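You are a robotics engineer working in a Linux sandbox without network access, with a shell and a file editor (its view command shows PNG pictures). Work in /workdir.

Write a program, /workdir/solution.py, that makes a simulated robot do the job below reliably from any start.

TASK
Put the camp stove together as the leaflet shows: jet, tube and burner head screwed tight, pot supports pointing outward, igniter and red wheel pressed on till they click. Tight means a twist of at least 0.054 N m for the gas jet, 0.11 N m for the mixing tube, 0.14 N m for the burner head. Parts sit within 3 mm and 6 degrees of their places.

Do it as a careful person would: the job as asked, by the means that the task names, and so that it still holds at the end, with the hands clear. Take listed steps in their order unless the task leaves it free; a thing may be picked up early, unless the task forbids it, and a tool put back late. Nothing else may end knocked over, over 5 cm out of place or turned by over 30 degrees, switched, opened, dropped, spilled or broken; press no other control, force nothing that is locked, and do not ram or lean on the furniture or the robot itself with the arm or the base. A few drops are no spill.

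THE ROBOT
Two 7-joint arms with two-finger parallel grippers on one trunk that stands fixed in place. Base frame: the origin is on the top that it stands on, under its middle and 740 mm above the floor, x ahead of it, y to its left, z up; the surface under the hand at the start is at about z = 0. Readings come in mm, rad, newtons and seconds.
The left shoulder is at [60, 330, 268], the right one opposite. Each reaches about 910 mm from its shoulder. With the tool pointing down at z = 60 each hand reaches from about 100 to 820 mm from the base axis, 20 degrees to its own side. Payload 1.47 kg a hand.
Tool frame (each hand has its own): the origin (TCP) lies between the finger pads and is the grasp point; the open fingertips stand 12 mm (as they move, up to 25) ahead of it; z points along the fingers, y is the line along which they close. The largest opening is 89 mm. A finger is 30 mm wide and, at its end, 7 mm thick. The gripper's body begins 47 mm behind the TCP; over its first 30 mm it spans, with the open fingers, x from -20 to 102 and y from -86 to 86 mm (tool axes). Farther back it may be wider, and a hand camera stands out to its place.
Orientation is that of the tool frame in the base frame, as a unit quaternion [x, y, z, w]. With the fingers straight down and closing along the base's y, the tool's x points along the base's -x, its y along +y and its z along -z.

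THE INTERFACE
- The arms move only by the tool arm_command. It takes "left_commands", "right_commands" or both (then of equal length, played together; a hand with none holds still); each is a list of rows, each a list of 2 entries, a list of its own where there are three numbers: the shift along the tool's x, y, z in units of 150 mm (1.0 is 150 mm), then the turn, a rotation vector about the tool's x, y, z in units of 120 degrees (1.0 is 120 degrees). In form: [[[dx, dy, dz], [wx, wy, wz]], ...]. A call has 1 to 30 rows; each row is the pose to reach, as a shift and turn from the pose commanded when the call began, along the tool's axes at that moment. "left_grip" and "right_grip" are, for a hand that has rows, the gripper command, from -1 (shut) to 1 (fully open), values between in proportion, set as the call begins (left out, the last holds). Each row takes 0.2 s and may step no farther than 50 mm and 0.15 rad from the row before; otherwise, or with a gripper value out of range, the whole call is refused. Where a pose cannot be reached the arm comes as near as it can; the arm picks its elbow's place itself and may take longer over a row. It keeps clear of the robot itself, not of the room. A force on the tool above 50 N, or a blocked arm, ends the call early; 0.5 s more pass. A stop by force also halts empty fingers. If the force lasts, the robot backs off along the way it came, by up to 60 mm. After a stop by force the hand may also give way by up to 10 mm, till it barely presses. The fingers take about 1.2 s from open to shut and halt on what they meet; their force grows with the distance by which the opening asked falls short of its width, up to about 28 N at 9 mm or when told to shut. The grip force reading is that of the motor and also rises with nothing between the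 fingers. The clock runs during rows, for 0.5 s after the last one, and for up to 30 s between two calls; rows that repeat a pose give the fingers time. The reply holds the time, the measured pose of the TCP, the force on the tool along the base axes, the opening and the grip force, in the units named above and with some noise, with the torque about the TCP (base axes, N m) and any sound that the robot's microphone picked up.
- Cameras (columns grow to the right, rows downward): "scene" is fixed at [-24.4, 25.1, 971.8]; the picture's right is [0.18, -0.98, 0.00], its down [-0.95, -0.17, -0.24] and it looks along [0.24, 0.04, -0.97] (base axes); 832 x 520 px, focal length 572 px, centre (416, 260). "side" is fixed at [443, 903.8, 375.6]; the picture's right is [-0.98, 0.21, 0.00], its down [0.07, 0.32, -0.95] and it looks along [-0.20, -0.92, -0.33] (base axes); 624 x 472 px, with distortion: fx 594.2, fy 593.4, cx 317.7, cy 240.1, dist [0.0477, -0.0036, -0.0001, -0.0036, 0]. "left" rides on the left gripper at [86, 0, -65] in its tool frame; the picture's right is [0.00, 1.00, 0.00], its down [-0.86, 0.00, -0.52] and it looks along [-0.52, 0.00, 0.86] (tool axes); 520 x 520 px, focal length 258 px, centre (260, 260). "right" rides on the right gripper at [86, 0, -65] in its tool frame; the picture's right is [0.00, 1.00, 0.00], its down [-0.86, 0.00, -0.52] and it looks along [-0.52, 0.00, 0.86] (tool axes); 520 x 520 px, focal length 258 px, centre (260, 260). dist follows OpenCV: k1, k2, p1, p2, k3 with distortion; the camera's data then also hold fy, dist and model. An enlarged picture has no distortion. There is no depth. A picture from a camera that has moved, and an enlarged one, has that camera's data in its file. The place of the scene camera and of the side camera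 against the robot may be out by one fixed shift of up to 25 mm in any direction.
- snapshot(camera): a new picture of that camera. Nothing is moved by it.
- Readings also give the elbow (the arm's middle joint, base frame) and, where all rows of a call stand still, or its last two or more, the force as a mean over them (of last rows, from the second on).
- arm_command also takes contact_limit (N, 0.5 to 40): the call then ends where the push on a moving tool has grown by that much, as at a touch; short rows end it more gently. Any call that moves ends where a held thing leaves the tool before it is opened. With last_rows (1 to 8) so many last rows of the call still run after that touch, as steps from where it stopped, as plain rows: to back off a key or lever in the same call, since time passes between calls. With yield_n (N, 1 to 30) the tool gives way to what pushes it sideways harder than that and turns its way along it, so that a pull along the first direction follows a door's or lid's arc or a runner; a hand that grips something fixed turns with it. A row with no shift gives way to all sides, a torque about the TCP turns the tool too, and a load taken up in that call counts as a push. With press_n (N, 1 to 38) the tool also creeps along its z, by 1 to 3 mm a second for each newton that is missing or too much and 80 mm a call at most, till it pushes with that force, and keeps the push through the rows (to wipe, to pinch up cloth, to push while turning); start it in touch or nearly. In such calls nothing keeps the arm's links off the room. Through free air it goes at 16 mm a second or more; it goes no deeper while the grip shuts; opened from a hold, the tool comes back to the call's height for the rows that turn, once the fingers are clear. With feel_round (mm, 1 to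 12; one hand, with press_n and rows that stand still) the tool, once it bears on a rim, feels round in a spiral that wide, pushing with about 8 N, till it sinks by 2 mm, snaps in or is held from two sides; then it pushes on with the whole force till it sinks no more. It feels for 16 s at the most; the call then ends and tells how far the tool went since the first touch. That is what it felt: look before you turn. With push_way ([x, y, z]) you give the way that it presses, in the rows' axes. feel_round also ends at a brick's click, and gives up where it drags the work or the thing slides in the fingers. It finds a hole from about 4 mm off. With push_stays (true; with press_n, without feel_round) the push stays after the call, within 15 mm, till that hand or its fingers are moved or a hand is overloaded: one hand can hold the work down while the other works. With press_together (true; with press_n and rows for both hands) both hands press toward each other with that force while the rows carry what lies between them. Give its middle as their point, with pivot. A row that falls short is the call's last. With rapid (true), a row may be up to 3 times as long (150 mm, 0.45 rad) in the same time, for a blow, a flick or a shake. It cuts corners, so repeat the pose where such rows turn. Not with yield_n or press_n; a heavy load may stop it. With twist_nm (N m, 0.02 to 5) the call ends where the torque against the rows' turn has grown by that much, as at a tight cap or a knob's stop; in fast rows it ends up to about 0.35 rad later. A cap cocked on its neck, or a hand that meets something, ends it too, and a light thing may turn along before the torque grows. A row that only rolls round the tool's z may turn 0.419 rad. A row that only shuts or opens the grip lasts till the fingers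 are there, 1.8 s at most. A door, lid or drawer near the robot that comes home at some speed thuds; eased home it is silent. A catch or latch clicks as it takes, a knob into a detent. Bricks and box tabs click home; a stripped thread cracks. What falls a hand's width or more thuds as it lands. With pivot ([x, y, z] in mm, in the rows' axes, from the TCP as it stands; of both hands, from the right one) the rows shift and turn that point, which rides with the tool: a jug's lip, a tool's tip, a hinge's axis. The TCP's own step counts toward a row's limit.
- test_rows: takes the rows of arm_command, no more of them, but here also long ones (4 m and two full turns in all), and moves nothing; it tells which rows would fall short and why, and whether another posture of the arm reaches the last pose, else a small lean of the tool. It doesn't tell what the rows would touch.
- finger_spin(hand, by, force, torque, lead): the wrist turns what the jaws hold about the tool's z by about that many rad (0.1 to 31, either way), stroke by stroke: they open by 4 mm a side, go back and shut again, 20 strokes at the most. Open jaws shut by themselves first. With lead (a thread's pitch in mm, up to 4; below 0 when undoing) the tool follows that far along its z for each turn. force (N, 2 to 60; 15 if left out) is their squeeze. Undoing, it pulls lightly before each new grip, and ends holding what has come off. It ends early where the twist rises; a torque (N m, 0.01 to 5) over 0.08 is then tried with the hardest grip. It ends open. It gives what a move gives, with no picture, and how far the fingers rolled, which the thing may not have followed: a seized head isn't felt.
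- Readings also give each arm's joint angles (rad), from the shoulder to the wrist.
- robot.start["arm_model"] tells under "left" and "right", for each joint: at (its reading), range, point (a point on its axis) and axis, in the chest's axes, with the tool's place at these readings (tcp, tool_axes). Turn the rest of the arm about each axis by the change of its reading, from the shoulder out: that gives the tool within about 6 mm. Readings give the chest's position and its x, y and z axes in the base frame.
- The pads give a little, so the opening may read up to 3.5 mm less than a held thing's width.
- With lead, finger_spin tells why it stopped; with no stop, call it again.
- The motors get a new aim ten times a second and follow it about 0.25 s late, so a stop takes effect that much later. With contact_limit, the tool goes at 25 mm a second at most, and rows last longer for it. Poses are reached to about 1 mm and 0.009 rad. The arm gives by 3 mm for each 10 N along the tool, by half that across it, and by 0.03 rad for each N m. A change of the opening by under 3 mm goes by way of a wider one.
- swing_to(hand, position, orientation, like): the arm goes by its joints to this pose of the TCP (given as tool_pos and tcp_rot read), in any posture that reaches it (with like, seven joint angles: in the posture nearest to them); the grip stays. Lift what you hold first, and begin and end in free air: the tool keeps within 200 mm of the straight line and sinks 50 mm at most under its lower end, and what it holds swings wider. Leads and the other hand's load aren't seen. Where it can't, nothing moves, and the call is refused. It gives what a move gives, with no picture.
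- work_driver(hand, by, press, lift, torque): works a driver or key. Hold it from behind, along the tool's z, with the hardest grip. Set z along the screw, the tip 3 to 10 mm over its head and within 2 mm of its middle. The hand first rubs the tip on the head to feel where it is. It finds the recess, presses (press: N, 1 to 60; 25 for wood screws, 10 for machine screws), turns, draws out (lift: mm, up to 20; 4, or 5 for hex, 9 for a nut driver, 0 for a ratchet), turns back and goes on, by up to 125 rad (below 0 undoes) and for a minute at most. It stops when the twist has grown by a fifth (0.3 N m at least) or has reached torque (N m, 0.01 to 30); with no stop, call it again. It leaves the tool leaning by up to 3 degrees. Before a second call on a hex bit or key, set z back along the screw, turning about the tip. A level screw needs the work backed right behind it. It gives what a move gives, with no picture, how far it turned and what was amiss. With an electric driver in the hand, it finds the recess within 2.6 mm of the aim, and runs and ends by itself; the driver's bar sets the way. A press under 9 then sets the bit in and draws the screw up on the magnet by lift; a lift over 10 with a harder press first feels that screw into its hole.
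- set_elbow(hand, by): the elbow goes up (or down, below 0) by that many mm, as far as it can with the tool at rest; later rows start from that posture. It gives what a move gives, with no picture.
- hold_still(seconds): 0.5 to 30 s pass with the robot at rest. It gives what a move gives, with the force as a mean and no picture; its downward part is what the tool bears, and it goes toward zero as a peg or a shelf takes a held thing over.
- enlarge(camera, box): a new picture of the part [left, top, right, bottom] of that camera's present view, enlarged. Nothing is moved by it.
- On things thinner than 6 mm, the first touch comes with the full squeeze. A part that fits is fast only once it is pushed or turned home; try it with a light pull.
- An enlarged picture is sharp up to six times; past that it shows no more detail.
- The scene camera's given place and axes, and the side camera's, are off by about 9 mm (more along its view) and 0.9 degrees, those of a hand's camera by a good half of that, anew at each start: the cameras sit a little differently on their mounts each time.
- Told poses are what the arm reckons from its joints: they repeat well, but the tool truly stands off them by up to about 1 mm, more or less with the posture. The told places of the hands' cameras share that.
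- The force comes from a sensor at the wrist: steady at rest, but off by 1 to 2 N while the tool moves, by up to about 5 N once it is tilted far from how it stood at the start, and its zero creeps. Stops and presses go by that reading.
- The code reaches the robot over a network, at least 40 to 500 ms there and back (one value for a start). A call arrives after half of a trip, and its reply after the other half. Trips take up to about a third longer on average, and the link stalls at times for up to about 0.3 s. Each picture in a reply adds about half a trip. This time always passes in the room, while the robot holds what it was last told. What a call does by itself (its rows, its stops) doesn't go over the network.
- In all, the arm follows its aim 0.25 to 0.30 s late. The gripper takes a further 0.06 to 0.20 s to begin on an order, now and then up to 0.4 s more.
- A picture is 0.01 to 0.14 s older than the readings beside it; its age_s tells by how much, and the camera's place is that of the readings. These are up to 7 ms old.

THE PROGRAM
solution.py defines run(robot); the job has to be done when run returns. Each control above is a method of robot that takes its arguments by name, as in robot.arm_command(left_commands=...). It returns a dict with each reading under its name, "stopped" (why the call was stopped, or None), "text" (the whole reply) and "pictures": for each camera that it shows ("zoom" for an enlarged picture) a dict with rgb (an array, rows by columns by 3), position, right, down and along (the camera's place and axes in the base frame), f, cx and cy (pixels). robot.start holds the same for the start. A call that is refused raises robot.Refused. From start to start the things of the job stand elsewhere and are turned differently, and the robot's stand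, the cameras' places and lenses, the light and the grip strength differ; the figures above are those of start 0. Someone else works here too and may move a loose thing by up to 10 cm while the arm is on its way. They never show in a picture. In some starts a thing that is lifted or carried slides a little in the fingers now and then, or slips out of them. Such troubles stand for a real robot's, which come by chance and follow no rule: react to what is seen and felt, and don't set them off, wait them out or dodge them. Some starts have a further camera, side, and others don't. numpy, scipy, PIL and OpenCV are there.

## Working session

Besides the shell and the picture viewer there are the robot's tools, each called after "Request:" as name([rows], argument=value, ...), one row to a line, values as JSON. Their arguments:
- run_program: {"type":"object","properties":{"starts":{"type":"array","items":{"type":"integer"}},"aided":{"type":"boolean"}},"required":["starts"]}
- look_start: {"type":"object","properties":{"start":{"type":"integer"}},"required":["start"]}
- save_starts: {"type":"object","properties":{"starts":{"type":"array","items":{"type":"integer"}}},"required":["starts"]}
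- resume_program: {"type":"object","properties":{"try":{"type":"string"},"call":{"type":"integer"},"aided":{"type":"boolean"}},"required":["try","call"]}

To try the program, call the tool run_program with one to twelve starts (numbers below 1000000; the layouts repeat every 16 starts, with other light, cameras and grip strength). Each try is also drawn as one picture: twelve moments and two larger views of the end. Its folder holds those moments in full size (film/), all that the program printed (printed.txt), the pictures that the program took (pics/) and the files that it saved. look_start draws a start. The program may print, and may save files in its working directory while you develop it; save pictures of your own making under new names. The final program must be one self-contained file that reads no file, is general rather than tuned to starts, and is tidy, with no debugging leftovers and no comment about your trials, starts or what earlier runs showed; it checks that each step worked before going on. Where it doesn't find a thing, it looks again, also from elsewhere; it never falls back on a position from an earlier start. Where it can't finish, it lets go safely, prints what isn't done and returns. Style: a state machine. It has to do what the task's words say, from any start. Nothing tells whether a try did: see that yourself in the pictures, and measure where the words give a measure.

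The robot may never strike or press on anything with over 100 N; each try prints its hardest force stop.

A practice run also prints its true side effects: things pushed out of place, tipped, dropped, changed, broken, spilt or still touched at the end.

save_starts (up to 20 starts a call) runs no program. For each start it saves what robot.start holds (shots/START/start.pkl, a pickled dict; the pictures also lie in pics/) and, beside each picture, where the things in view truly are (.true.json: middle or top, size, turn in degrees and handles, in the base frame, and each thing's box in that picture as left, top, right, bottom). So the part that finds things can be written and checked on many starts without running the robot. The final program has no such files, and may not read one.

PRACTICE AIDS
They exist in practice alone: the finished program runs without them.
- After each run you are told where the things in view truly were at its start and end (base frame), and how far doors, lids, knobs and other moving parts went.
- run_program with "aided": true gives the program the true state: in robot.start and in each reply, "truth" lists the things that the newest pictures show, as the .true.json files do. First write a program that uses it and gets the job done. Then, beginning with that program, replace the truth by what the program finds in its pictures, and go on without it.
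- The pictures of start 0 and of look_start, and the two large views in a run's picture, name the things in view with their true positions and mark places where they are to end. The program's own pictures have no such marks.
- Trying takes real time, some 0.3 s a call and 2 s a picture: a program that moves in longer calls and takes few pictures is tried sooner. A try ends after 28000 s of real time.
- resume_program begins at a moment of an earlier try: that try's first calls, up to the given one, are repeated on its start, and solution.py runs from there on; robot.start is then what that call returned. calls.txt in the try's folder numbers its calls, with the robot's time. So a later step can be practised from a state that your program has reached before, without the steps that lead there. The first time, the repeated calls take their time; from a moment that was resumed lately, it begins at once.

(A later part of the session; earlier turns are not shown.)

View /tmp/m.png

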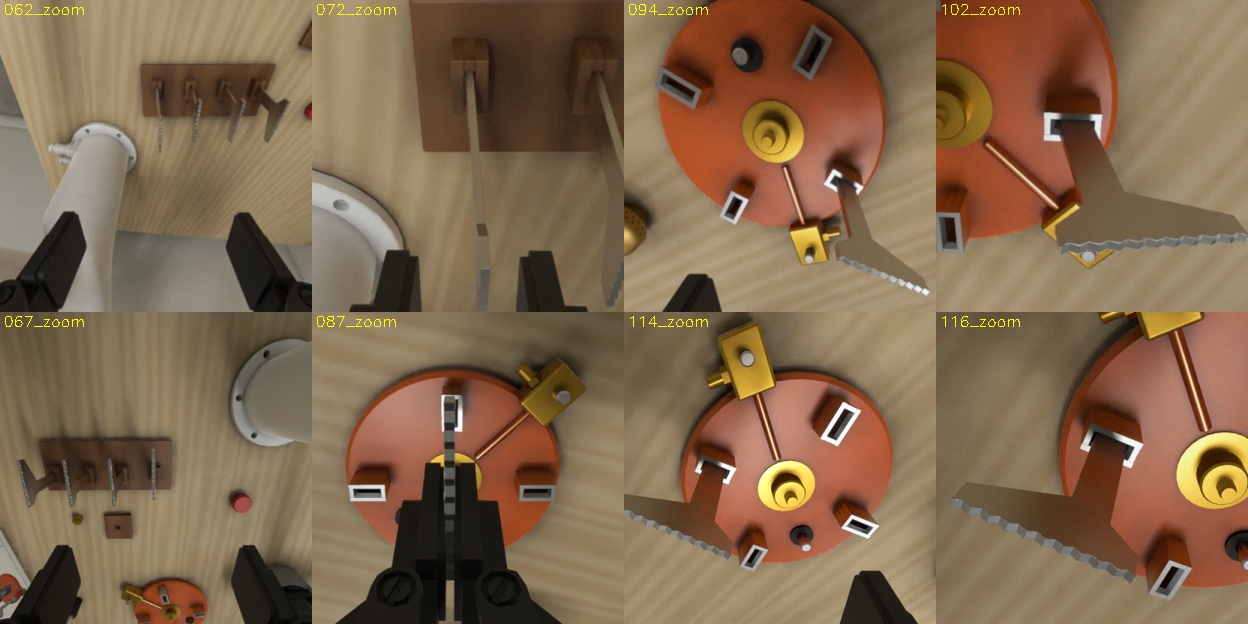

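```bash
cd /workdir; wc -l src/*.py; cat src/h_job.py
```

```text
   221 src/a_geo.py
   124 src/b_things.py
   191 src/c_vision.py
   124 src/d_find.py
   240 src/e_arm.py
   220 src/f_table.py
   384 src/g_plan.py
   655 src/h_job.py
  2159 total
# ---------------------------------------------------------------- the job

PITCH = 1.5
THREAD_TURN = 3 * math.tau
FREE_TURN = 930 * DEG       # so far a thread runs without any resistance
TIGHTENING_ROOM = 45 * DEG
GOOD_FIT = 0.5
STATES_PER_STEP = 60


class State(Enum):
    SURVEY = auto()
    CALIBRATE = auto()
    NEXT = auto()
    SEARCH = auto()
    APPROACH = auto()
    AIM = auto()
    NUDGE = auto()
    GRASP = auto()
    CARRY = auto()
    HAND_OVER = auto()
    LOWER = auto()
    SCREW = auto()
    PRESS = auto()
    CHECK = auto()
    RECOVER = auto()
    INSPECT = auto()
    DONE = auto()
    GIVE_UP = auto()


def good_fit(kind, quality):
    """The ribs of the wheel blur its outline, so less of it can match."""
    return quality > (0.7 * GOOD_FIT if kind is WHEEL else GOOD_FIT)


class Job:
    def __init__(self, robot):
        self.robot = robot
        readings = dict(robot.start)
        self.arms = [Arm(robot, side, readings) for side in ("left", "right")]
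        self.table = Table(self.arms)
        self.planner = Planner(self.table)
        self.uncalibrated = list(self.arms)
        self.scene_shift = np.zeros(3)
        self.overview = None
        self.part = self.pick = self.target = self.goal = None
        self.last_seen = WORK_AREA[0]
        self.turned = 0.0
        self.fastened = False
        self.effort = self.inspections = 0

    def run(self):
        state = State.SURVEY
        while state not in (State.DONE, State.GIVE_UP):
            self.effort += 1
            try:
                state = getattr(self, state.name.lower())() if self.effort <= STATES_PER_STEP else State.GIVE_UP
            except (Blocked, Lost) as trouble:
                print(f"{state.name.lower()}: {trouble}")
                self.effort += isinstance(trouble, Struck) * STATES_PER_STEP // 3
                if isinstance(trouble, Blocked) and self.goal:
                    self.planner.failed.append((self.arm, self.goal))
                state = State.RECOVER
        self.finish()

    # ---- moving

    def use(self, arm):
        self.park(self.table.other(arm))
        self.arm = arm

    def park(self, arm):
        if not arm.parked:
            self.fly(arm, arm.parking)
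            arm.parked = True

    def fly(self, arm, goal, **options):
        top = max(arm.aim.p[2], goal.p[2])
        high = top > FLYING_GAP - 10
        if span(goal.p - arm.aim.p) < (60 if high else 15) and abs(arm.polar(goal)[3] - arm.polar(arm.aim)[3]) < 0.6 + high:
            corner = (goal if goal.p[2] < top else arm.aim).at_height(top)
            if span(goal.p - arm.aim.p) > 3 and abs(goal.p[2] - arm.aim.p[2]) > 10:
                arm.line(corner)
        else:
            first, *others = self.planner.route(arm, goal)
            if first.p[2] > arm.aim.p[2] + 1:
                arm.line(first)
            for pose in others:
                arm.swing(pose)
        if options or np.linalg.norm((arm.aim.inverse() @ goal).vector()) > 1e-3:
            arm.line(goal, **options)
        arm.parked = False

    def get_clear(self):
        """Lets go of what is not being carried, and rises."""
        arm = self.arm
        if arm.squeezing and not arm.load:
            arm.set_fingers(arm.opening + RELEASE_PLAY)
        above = arm.aim.at_height(max(arm.aim.p[2], 200))
        try:
            arm.line(above, step=20)
        except Blocked:
            arm.swing(above.moved(unit(arm.parking.p - above.p) * 60))

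    def withdraw(self, distance):
        self.arm.line(self.arm.aim @ Pose((0, 0, -distance)), step=20)

    # ---- looking

    def look_around(self, point, radius=150):
        return self.table.update(self.arm.look(point, 2.4 * radius), (point, radius))

    def look_from_above(self, only_missing):
        for arm in self.arms:
            self.park(arm)
        self.overview = View.of(self.robot.snapshot(camera="scene")["pictures"]["scene"])
        self.overview.camera = self.overview.camera.moved(self.scene_shift)
        self.table.update(self.overview, WORK_AREA, only_missing)

    def measure_holder(self, holder):
        """Measures where the base or the rest stands; False if it isn't where it was."""
        flat = Pose.flat(*holder.pose.p[:2], 0, holder.pose.yaw)
        view = self.arm.look(holder.middle, holder.kind.size + 30)
        spread = (5, 5, 1.5, 0.004, 0.004, 0.2) if holder is self.table.base else (5, 5, 0, 0, 0, 0.1)
        for turns in ((0, -4, 4), range(-24, 25, 4)):
            pose, quality = locate(holder.kind.solids, [flat @ Pose.turn(z=a * DEG) for a in turns], view, 8, spread,
                                   self.table.blockers(self.arm, holder))
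            if quality > 0.75:
                break
        if quality > GOOD_FIT:
            holder.place = pose
        return quality > GOOD_FIT

    def measure_part(self, part, poses, radius, spread, **options):
        view = self.arm.look(poses[0](part.kind.middle), 1.2 * part.kind.size + 3 * radius)
        pose, quality = locate(part.kind.solids, poses, view, radius, spread, self.table.blockers(self.arm, part),
                               **options)
        return pose if good_fit(part.kind, quality) else None

    def measure_load(self):
        """Measures how the part sits in the fingers, which may have let it slide; False if it can't be made out.

        A support that hangs from the fingers shows only its edge to the camera, so it is felt into place instead.
        """
        arm, part = self.arm, self.part
        if part.kind is SUPPORT and not part.held_steeply:
            return True
        along = (arm.pose.R[:, 0], arm.pose.R[:, 2])
        spread = (4, 4, 4, 0.03, 0.03, 0.03 * bool(part.kind.period))
        pose = self.measure_part(part, [part.pose], 4, spread, along=along)
        if pose is None:
            swung = [arm.pose @ Pose.turn(y=a * DEG) @ part.place for a in (0, -8, 8, -16, 16, -24, 24)]
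            pose = self.measure_part(part, [pose.moved(-14 * UP) for pose in swung], 20, spread, along=along)
        if pose is not None:
            part.place = arm.pose.inverse() @ pose
        return pose is not None

    def measure_fitted(self, part):
        """Where the part is against its seat on the stove, or None if it doesn't show there."""
        kind, base = part.kind, self.table.base
        seat = min(kind.seats, key=lambda seat: span(seat.p - part.place.p))
        if kind is SUPPORT:
            turns = [Pose.turn(x=a * DEG, y=b * DEG) for a in (0, -2, 2) for b in ticks(-3, 4, 1)]
            heights, spread = (0, 6, 10, 14, 18), (1, 1, 1, 0.03, 0.01, 0.05)
        else:
            turns = kind.turns(6 * DEG)
            heights, spread = ticks(0, kind.entry - seat.p[2], 2), (0.7, 0.7, 4, 0.01, 0.01, 0.3 * bool(kind.period))
        poses = [base.pose @ seat @ Pose((0, 0, z)) @ turn for z in heights for turn in turns]
        pose = self.measure_part(part, poses, 1.5, spread)
        if pose is None:
            return None
        part.put(base.pose.inverse() @ pose, base)
        return seat.inverse() @ part.place

    # ---- the states

    def survey(self):
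        self.look_from_above(only_missing=False)
        return State.NEXT

    def calibrate(self):
        """Finds how a hand's camera really sits, from three views of the stove base."""
        base = self.table.base
        for arm in self.arms:
            arm.park_away_from(base.pose.p)
        self.use(self.uncalibrated[0])
        arm, sights = self.arm, []
        radius, azimuth, _, _ = arm.polar(base.pose)
        setbacks = sum(tried is arm for tried, _ in self.planner.failed)
        first = arm.at_polar(max(230, min(radius, 660) - 30 * setbacks), azimuth, 300, (110 + 20 * (setbacks % 3)) * DEG)
        cloud = self.table.obstacles(arm, first.p)
        heights = [z for z in (140, 200, 250) if all(
            hand_gaps(first.at_height(z) @ Pose.turn(z=turn), FULL_OPENING, cloud).min() > 25
            for turn in ticks(0, 220 * DEG, 20 * DEG))] + [300]
        self.goal = first
        self.fly(arm, first.at_height(max(heights[0], 200)))
        from_afar = base.pose.p
        if not self.table.update_thing(base, arm.look(base.pose.p, 400), (base.pose.p, 130)):
            base.lose()
            return State.SEARCH
        arm.line(first.at_height(heights[0]))
        while len(sights) < 3:
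            if sights:
                arm.roll(110 * DEG)
            view, pose = arm.look(base.middle, 240), base.pose
            nearer = unit(view.camera.p - pose.p)
            for reach, turns in ((30, [0]), (10, [0, -4, 4])):
                poses = [Pose.flat(*pose.p, pose.yaw + turn * DEG).moved(nearer * reach * depth)
                         for depth in ticks(-0.8, 0.8, 0.3) for turn in turns]
                pose, quality = locate(BASE.solids, poses, view, reach, (20, 20, 10, 0.02, 0.02, 0.2),
                                       self.table.blockers(arm, base), steps=22)
            if quality < GOOD_FIT:
                raise Blocked("the stove base doesn't show well from here")
            sights.append((arm.pose, view.camera.inverse() @ pose))

        def misfit(x):
            back = Pose.flat(x[6], x[7], 0, x[8]).inverse()
            errors = [(back @ tool @ CAMERA_MOUNT @ Pose.step(x[:6]) @ seen).vector() for tool, seen in sights]
            return np.r_[np.ravel(np.multiply(errors, (1, 1, 1, 100, 100, 100))), x[:6] * (0.03, 0.03, 0.03, 20, 20, 20)]

        fit = least_squares(misfit, np.r_[np.zeros(6), base.pose.p[:2], base.pose.yaw])
        if np.abs(fit.fun[:-6]).max() > 1.2 + 0.3 * setbacks:
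            raise Blocked("the views of the stove base don't agree")
        arm.mount = CAMERA_MOUNT @ Pose.step(fit.x[:6])
        measured = Pose.flat(fit.x[6], fit.x[7], 0, fit.x[8])
        if len(self.uncalibrated) == len(self.arms) and span(measured.p - from_afar) < 50:
            self.scene_shift = measured.p - from_afar
            self.table.shift(self.scene_shift)
        base.place, base.measured = measured, True
        self.uncalibrated.remove(arm)
        self.effort, self.planner.failed = 0, []
        return State.NEXT

    def next(self):
        if not (self.table.base.known and self.table.leaflet.known):
            return State.SEARCH
        if self.uncalibrated:
            return State.CALIBRATE
        for arm in self.arms:
            if arm.load:
                self.use(arm)
                return State.CARRY
        waiting = self.waiting()
        if not waiting:
            return State.INSPECT
        if not any(part.known for part in waiting):
            return State.SEARCH
        return State.APPROACH

    def waiting(self):
        """The parts of the leaflet's first step that isn't done."""
        for kind in ORDER:
            parts = [thing for thing in self.table.things if thing.kind is kind and not thing.done]
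            if parts:
                return parts
        return []

    def search(self):
        def found():
            return (self.table.base.known and self.table.leaflet.known
                    and (self.uncalibrated or any(part.known for part in self.waiting())))

        self.look_from_above(only_missing=True)
        for arm, pose in self.planner.lookouts(self.last_seen):
            if found():
                break
            self.use(arm)
            self.goal = pose
            self.fly(arm, pose, opening=None if arm.load else FULL_OPENING)
            self.table.update(arm.look(pose.at_height(0).p, 700), (pose.at_height(0).p, 330), only_missing=True)
        if not found():
            self.effort += STATES_PER_STEP // 4
            self.table.false_leads = []
            for part in self.waiting():
                part.disturbed, part.elusive = bool(part.kind.tilts), part.disturbed
        return State.NEXT

    def give_up_sighting(self, thing):
        self.table.false_leads += [thing.middle] * thing.disturbed
        thing.lose()

    def doubt(self, part):
        part.doubts += 1
        if part.doubts > 3:
            self.give_up_sighting(part)

    def plan_pick(self, parts):
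        self.pick = self.planner.best_pick(parts, self.arm)
        if self.pick is None:
            self.effort += STATES_PER_STEP // 12
            for part in parts:
                if not part.on:
                    self.give_up_sighting(part)
            raise Blocked(f"no grip on the {parts[0].kind.name} is within reach")
        self.part, self.goal = self.pick.part, self.pick.tool

    def approach(self):
        parts = [part for part in self.waiting() if part.known]
        self.plan_pick([part for part in parts if not part.fallen] or parts)
        self.use(self.pick.arm)
        part = self.part
        self.fly(self.arm, backed_off(self.pick.tool, part).at_height(200), opening=FULL_OPENING)
        standing = part.on or part
        self.last_seen = standing.middle * (1, 1, 0)
        if standing not in self.look_around(self.last_seen):
            print(f"the {standing.kind.name} isn't where it was")
            self.give_up_sighting(standing)
            return State.NEXT
        return State.AIM

    def aim(self):
        self.plan_pick([self.part])
        self.use(self.pick.arm)
        arm, part, kind = self.arm, self.part, self.part.kind
        self.fly(arm, backed_off(self.pick.tool, part), opening=self.pick.width + self.pick.play + 6 * bool(part.on))
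        if part.on:
            pose = self.measure_holder(part.on) and self.measure_part(
                part, [part.pose @ lean for lean in SIDE_LEANS], 2, (0, 1, 0, 0.03, 0, 0.05), along=[part.pose.R[:, 1]])
        elif part.disturbed:
            view = arm.look(part.middle, 1.2 * kind.size + 30)
            pose, quality = fit_fallen(view, kind, part.middle, 9, self.table.blockers(arm, part))
            pose = good_fit(kind, quality) and self.table.settled(part, pose, view)
        else:
            pose = self.measure_part(part, [part.pose @ turn for turn in kind.turns(6 * DEG)], 8,
                                     (5, 5, 0, 0, 0, 0.3 * bool(kind.period)))
        if not pose:
            part.disturbed = bool(kind.tilts)
            self.planner.failed.append((arm, self.pick.tool))
            self.doubt(part)
            return State.NEXT
        part.place = part.on.pose.inverse() @ pose if part.on else pose
        self.plan_pick([part])
        way = (arm.aim.inverse() @ backed_off(self.pick.tool, part)).vector()
        near = self.pick.arm is arm and np.linalg.norm(way[:3]) < 15 and np.linalg.norm(way[3:]) < 0.6
        return State.AIM if not near else State.NUDGE if self.pick.push else State.GRASP

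    def reach_down(self):
        """Brings the fingers down beside the part; by one that lies low they may go till they touch what it lies on."""
        arm, part, tool, width = self.arm, self.part, self.pick.tool, self.pick.width
        lies_low = part.fallen or self.pick.push
        if not -1 < arm.opening - width - self.pick.play < 1 + 7 * bool(part.on):
            arm.set_fingers(width + self.pick.play)
        over = backed_off(tool, part) @ Pose((0, 0, 16))
        arm.line(over)
        if self.pick.play < PICK_PLAY:
            arm.centre_on(over.p)
        if arm.line(tool.moved(arm.aim.p - over.p), step=10, contact_limit=5 if lies_low else 8):
            if not lies_low or arm.distance_to(tool) > 5.5:
                raise Blocked(f"the fingers met something on the way to the {part.kind.name}")
            arm.line(arm.aim.moved(UP * (0.2 + fingertips(width) - fingertips(arm.opening))))

    def nudge(self):
        """Pushes a part that offers no grip to where it does."""
        arm, part = self.arm, self.part
        self.reach_down()
        if arm.line(arm.aim.moved(self.pick.push + UP * 0.3), step=5, contact_limit=5):
            self.planner.failed.append((arm, self.pick.tool))
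        arm.line(arm.aim.moved(unit(self.pick.push) * -4))
        self.get_clear()
        part.lose()
        arm.set_fingers(FULL_OPENING)
        self.look_around(self.last_seen)
        return State.NEXT

    def grasp(self):
        arm, tool = self.arm, self.pick.tool
        self.reach_down()
        arm.centre_on(tool.p)
        self.shut_on(arm, tool, self.pick.width)
        arm.line(arm.aim.moved(UP * 30), step=6)
        self.measure_load()
        return State.CARRY

    def shut_on(self, arm, tool, width):
        part = self.part
        arm.set_fingers(0)
        if not -min(3.5, width - 1) < arm.opening - width < 3:
            if not isinstance(part.on, Arm):
                self.doubt(part)
            raise Blocked(f"the fingers didn't shut on the {part.kind.name}")
        off_centre = arm.pose.inverse()(tool.p)[1]
        part.put((arm.pose.inverse() @ part.pose).moved((0, -off_centre, 0)), arm)
        arm.load = part

    def hand_over(self):
        """Holds a support that was taken lying flat upright in the air, and takes it from above with the other hand."""
        giver, taker, part = self.arm, self.table.other(self.arm), self.part
        self.goal, grip = self.planner.best_meeting(part, giver)
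        self.fly(giver, self.goal)
        self.measure_load()
        tool = part.pose @ grip
        try:
            taker.swing(tool.moved(UP * 70))
            taker.line(tool.moved(UP * 30), opening=SUPPORT.width + PICK_PLAY + 6)
            if taker.line(tool, step=10, contact_limit=5):
                raise Blocked("the hands met something as they came together")
            self.shut_on(taker, tool, SUPPORT.width)
        except Blocked:
            taker.set_fingers(SUPPORT.width + PICK_PLAY + 6)
            self.park(taker)
            raise
        self.arm = taker
        giver.set_fingers(giver.opening + PICK_PLAY)
        giver.line(giver.aim @ Pose((0, 0, -70)), step=20)
        self.park(giver)
        return State.CARRY

    def carry(self):
        arm, part, table = self.arm, self.part, self.table
        if part.kind is SUPPORT and can_hand_over(part.place.inverse()):
            return State.HAND_OVER
        self.target = target = (self.planner.best_seat(part, arm, part.place)
                                or self.planner.best_stopover(part, arm, self.overview))
        if target is None:
            return State.GIVE_UP
        self.goal = tool = target.pose @ part.place.inverse()
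        below = [target.holder, *table.on(target.holder)] if target.holder else []
        self.fly(arm, tool.moved(UP * (18 + max((thing.cloud[:, 2].max() - target.pose.p[2] for thing in below), default=20))))
        if not self.measure_load():
            self.target = self.planner.best_stopover(part, arm, self.overview)
            return State.CARRY if self.target is None else State.LOWER
        return State.LOWER if target.holder is None or self.measure_holder(target.holder) else self.find_holder_again()

    def find_holder_again(self):
        holder = self.target.holder
        print(f"the {holder.kind.name} isn't where it was")
        self.arm.line(self.arm.aim.at_height(250))
        self.last_seen = holder.pose.p
        holder.lose()
        self.look_around(self.last_seen)
        return State.NEXT

    def lower(self):
        arm, part, kind, target = self.arm, self.part, self.part.kind, self.target

        def seated_tool():
            tool = target.pose @ part.place.inverse()
            if angle_between(tool.axis, arm.aim.axis) < 1.5 * DEG:
                tool = Pose(R=(Pose.turn(z=wrap(tool.yaw - arm.aim.yaw)) @ arm.aim).R)
                tool = tool.moved(target.pose.p - tool(part.place.p))
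            return tool

        self.goal = tool = seated_tool()
        if span(tool.p - arm.aim.p) > 15:
            self.fly(arm, tool.at_height(max(arm.aim.p[2], tool.p[2] + 60)))
        may_slide = kind.height - kind.hold if kind is SUPPORT else 0
        over = tool.moved(UP * (target.entry + may_slide + 6))
        if arm.aim.p[2] - over.p[2] > 25:
            arm.line(over.at_height(arm.aim.p[2]))
            if arm.line(over, step=5, contact_limit=5):
                raise Blocked(f"the {kind.name} met something on the way down")
            if target.holder and not self.measure_holder(target.holder):
                return self.find_holder_again()
            tool = seated_tool()
        arm.line(tool.moved(UP * (target.entry + may_slide + 4)))
        on_stove = target.holder is self.table.base
        resting = on_stove * (THREAD_TURN / math.tau * PITCH if kind.twist else 3 if kind.clicks else 0)
        allowed = max(resting + 2, min(may_slide, target.entry) - 3) if target.holder else math.inf
        arm.sounds = ""
        if not self.feel_way_in(tool, allowed):
            print(f"the {kind.name} doesn't go in")
            arm.line(tool.at_height(max(arm.aim.p[2], over.p[2]) + 8), step=5)
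            return State.CARRY
        self.turned, self.fastened = 0.0, not (kind.twist or kind.clicks)
        if on_stove and kind.clicks:
            return State.PRESS
        self.let_go(target.seat.moved(UP * resting), target.holder)
        if on_stove:
            return State.SCREW if kind.twist else State.CHECK
        arm.line(backed_off(arm.aim, part), step=15)
        if not (part.on or part.fallen):
            part.put(Pose.flat(*part.pose.p[:2], 0, part.pose.yaw))
        return State.NEXT

    def feel_way_in(self, tool, allowed):
        """Lowers the part until it touches, and tries close by while that is more than allowed over its seat."""
        arm = self.arm
        if self.part.kind is SUPPORT:
            shifts = [self.target.pose.R[:, 0] * x for x in (-2.5, 2.5, -5, 5, -7.5, 7.5)]
        else:
            shifts = [heading(k * 144 * DEG) * (0.8 if k < 5 else 1.7) for k in range(10)]
        for shift in [np.zeros(3), *shifts]:
            if shift.any():
                arm.line(arm.aim.moved(UP * 2))
                arm.line(tool.moved(shift).at_height(arm.aim.p[2]), step=2, contact_limit=3)
            arm.centre_on(tool.p + shift)
            for force in (4, 5):
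                arm.line(arm.aim.at_height(tool.p[2] - 2.5), step=2 if force == 4 else 1, contact_limit=force)
                if arm.pose.p[2] - tool.p[2] <= allowed:
                    return True
        return False

    def let_go(self, place, holder):
        self.part.put(place, holder)
        self.arm.set_fingers(max(self.arm.opening, self.part.kind.width) + RELEASE_PLAY)

    def take_hold(self, roll=None):
        """Grips the part where it sits on the stove, from straight above and at the given roll."""
        arm, part = self.arm, self.part
        centre = part.pose((0, 0, part.kind.hold)) + UP * fingertips(part.kind.width)
        if part.kind is IGNITER:
            centre += unit((centre - self.table.base.pose.p) * (1, 1, 0)) * 5
        if arm.line(downward(centre, arm.aim.yaw), step=10, contact_limit=8):
            raise Blocked(f"the fingers met something beside the {part.kind.name}")
        if roll is not None:
            arm.roll(arm.polar(arm.aim)[3] - roll)
        arm.centre_on(centre)
        slack = arm.twist
        arm.set_fingers(0)
        if abs(arm.opening - part.kind.width) > 3.5:
            raise Blocked(f"the fingers didn't shut on the {part.kind.name}")
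        return slack

    def wind(self, angle, step, **options):
        """Turns the part on its thread and keeps track of it; tells whether the twist has risen."""
        arm, part = self.arm, self.part
        before = arm.polar(arm.pose)[3]
        stopped = arm.roll(angle, step, **options)
        turned = before - arm.polar(arm.pose)[3]
        self.turned += turned
        height = max(THREAD_TURN - self.turned, 0) / math.tau * PITCH
        part.place = Pose.flat(0, 0, part.kind.seats[0].p[2] + height, part.place.yaw - turned)
        return stopped

    def screw(self):
        arm, part, kind = self.arm, self.part, self.part.kind
        arc = self.planner.free_arc(part, arm)
        if arc is None:
            raise Blocked(f"no room to turn the {kind.name}")

        def room():
            return arm.polar(arm.pose)[3] - arc[0]

        snug = False
        while self.turned < THREAD_TURN + 2 * math.tau:
            start = arc[1]
            if kind is JET:
                start -= (arm.polar(arm.pose)[1] + start - part.pose.yaw - 30 * DEG) % (60 * DEG)
            slack = self.take_hold(start)
            if not snug and self.turned < FREE_TURN - 0.3:
                snug = self.wind(min(room(), FREE_TURN - self.turned), 0.41, press_n=3, twist_nm=0.09)
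            if not snug and room() > TIGHTENING_ROOM + 0.2:
                snug = self.wind(room() - TIGHTENING_ROOM, 0.1, press_n=7, twist_nm=0.07)
            while snug and room() > 0.1 and not self.fastened:
                self.wind(0.1 if arm.twist - slack < 0.04 else 0.05, 0.035, pause=2, press_n=8)
                self.fastened = arm.twist - slack >= kind.twist
            if self.fastened:
                print(f"{kind.name}: {arm.twist - slack:.2f} N m after {self.turned / math.tau:.2f} turns")
            self.let_go(part.place, part.on)
            if self.fastened:
                break
        return State.CHECK

    def press(self):
        arm = self.arm
        if not arm.load:
            self.take_hold()
        for force in (16, 16, 19, 22):
            if "snap" not in arm.sounds:
                arm.stay(8, press_n=force, push_way=(-UP @ arm.aim.R).tolist())
        self.fastened = "snap" in arm.sounds
        self.let_go(self.part.kind.seats[0], self.table.base)
        return State.CHECK

    def check(self):
        arm, part, kind = self.arm, self.part, self.part.kind
        self.withdraw(max(0, part.cloud[:, 2].max() + 47 - arm.aim.p[2]))
        error = self.examine(part, from_here=kind is not SUPPORT)
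        if error is None:
            print(f"the {kind.name} doesn't show in its place")
            self.last_seen = part.pose.p
            part.lose()
            return State.NEXT
        print(f"{kind.name}: {error.p[2]:.1f} mm high, {span(error.p):.1f} mm aside, "
              f"leaning by {angle_between(error.axis, UP) / DEG:.1f} degrees")
        if self.in_place(error) and self.fastened:
            part.done, self.effort, self.planner.failed, self.table.false_leads = True, 0, [], []
            return State.NEXT
        self.fastened, self.turned = False, max(self.turned, FREE_TURN)
        if not (kind.twist or kind.clicks):
            return State.AIM
        self.use(arm)
        self.fly(arm, downward(part.pose((0, 0, kind.height + 47)), arm.aim.yaw), opening=kind.width + RELEASE_PLAY)
        return State.SCREW if kind.twist else State.PRESS

    def examine(self, part, from_here):
        """How far a fitted part is off its seat, or None if it doesn't show; looks from elsewhere before finding fault."""
        found = None
        for viewpoint in [None] * from_here + self.planner.viewpoints(part, self.arm)[:5:2]:
            if viewpoint:
                self.use(viewpoint.arm)
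                self.fly(self.arm, viewpoint.tool, opening=FULL_OPENING)
            self.measure_holder(self.table.base)
            found = self.measure_fitted(part) or found
            if self.in_place(found):
                break
        return found

    @staticmethod
    def in_place(error):
        return bool(error) and abs(error.p[2]) < 1.8 and span(error.p) < 2.8 and angle_between(error.axis, UP) < 5 * DEG

    def recover(self):
        """Gets the hand clear after a trouble, and sees what has become of the part."""
        arm, part = self.arm, self.part
        self.goal = None
        if arm.load and arm.opening < 1:
            self.last_seen = arm.pose.at_height(0).p
            arm.load = None
            part.lose()
        self.get_clear()
        if arm.load:
            return State.CARRY
        if part and part.place is None:
            arm.set_fingers(FULL_OPENING)
            self.look_around(self.last_seen, 200)
        elif part and part.on is self.table.base and not part.done:
            return State.CHECK
        return State.NEXT if self.overview else State.SURVEY

    def inspect(self):
        """A last look at the parts that still show; one that has left its place is taken up again."""
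        self.inspections += 1
        for part in self.table.on(self.table.base):
            if part.kind not in (JET, TUBE, COLLAR) and not self.in_place(self.examine(part, from_here=True)):
                self.part, part.done, self.fastened = part, False, True
                return State.CHECK if self.inspections < 3 else State.GIVE_UP
        return State.DONE

    def set_down(self):
        arm, part = self.arm, self.arm.load
        if part:
            target = self.planner.best_stopover(part, arm, self.overview)
            if target:
                self.fly(arm, (target.pose @ part.place.inverse()).moved(UP * 40))
            arm.line(arm.aim.at_height(0), step=3, contact_limit=4)

    def finish(self):
        """Sets down what is still held, takes the hands away and tells how it went."""
        for self.arm in sorted(self.arms, key=lambda arm: arm.parked):
            with suppress(Blocked, Lost):
                self.set_down()
            with suppress(Blocked):
                self.arm.load = None
                self.get_clear()
                self.park(self.arm)
        left = [thing.kind.name for kind in dict.fromkeys(ORDER) for thing in self.table.things
                if thing.kind is kind and not thing.done]
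        print("Not done: " + ", ".join(left) if left else "The stove is put together.")


def run(robot):
    Job(robot).run()
```

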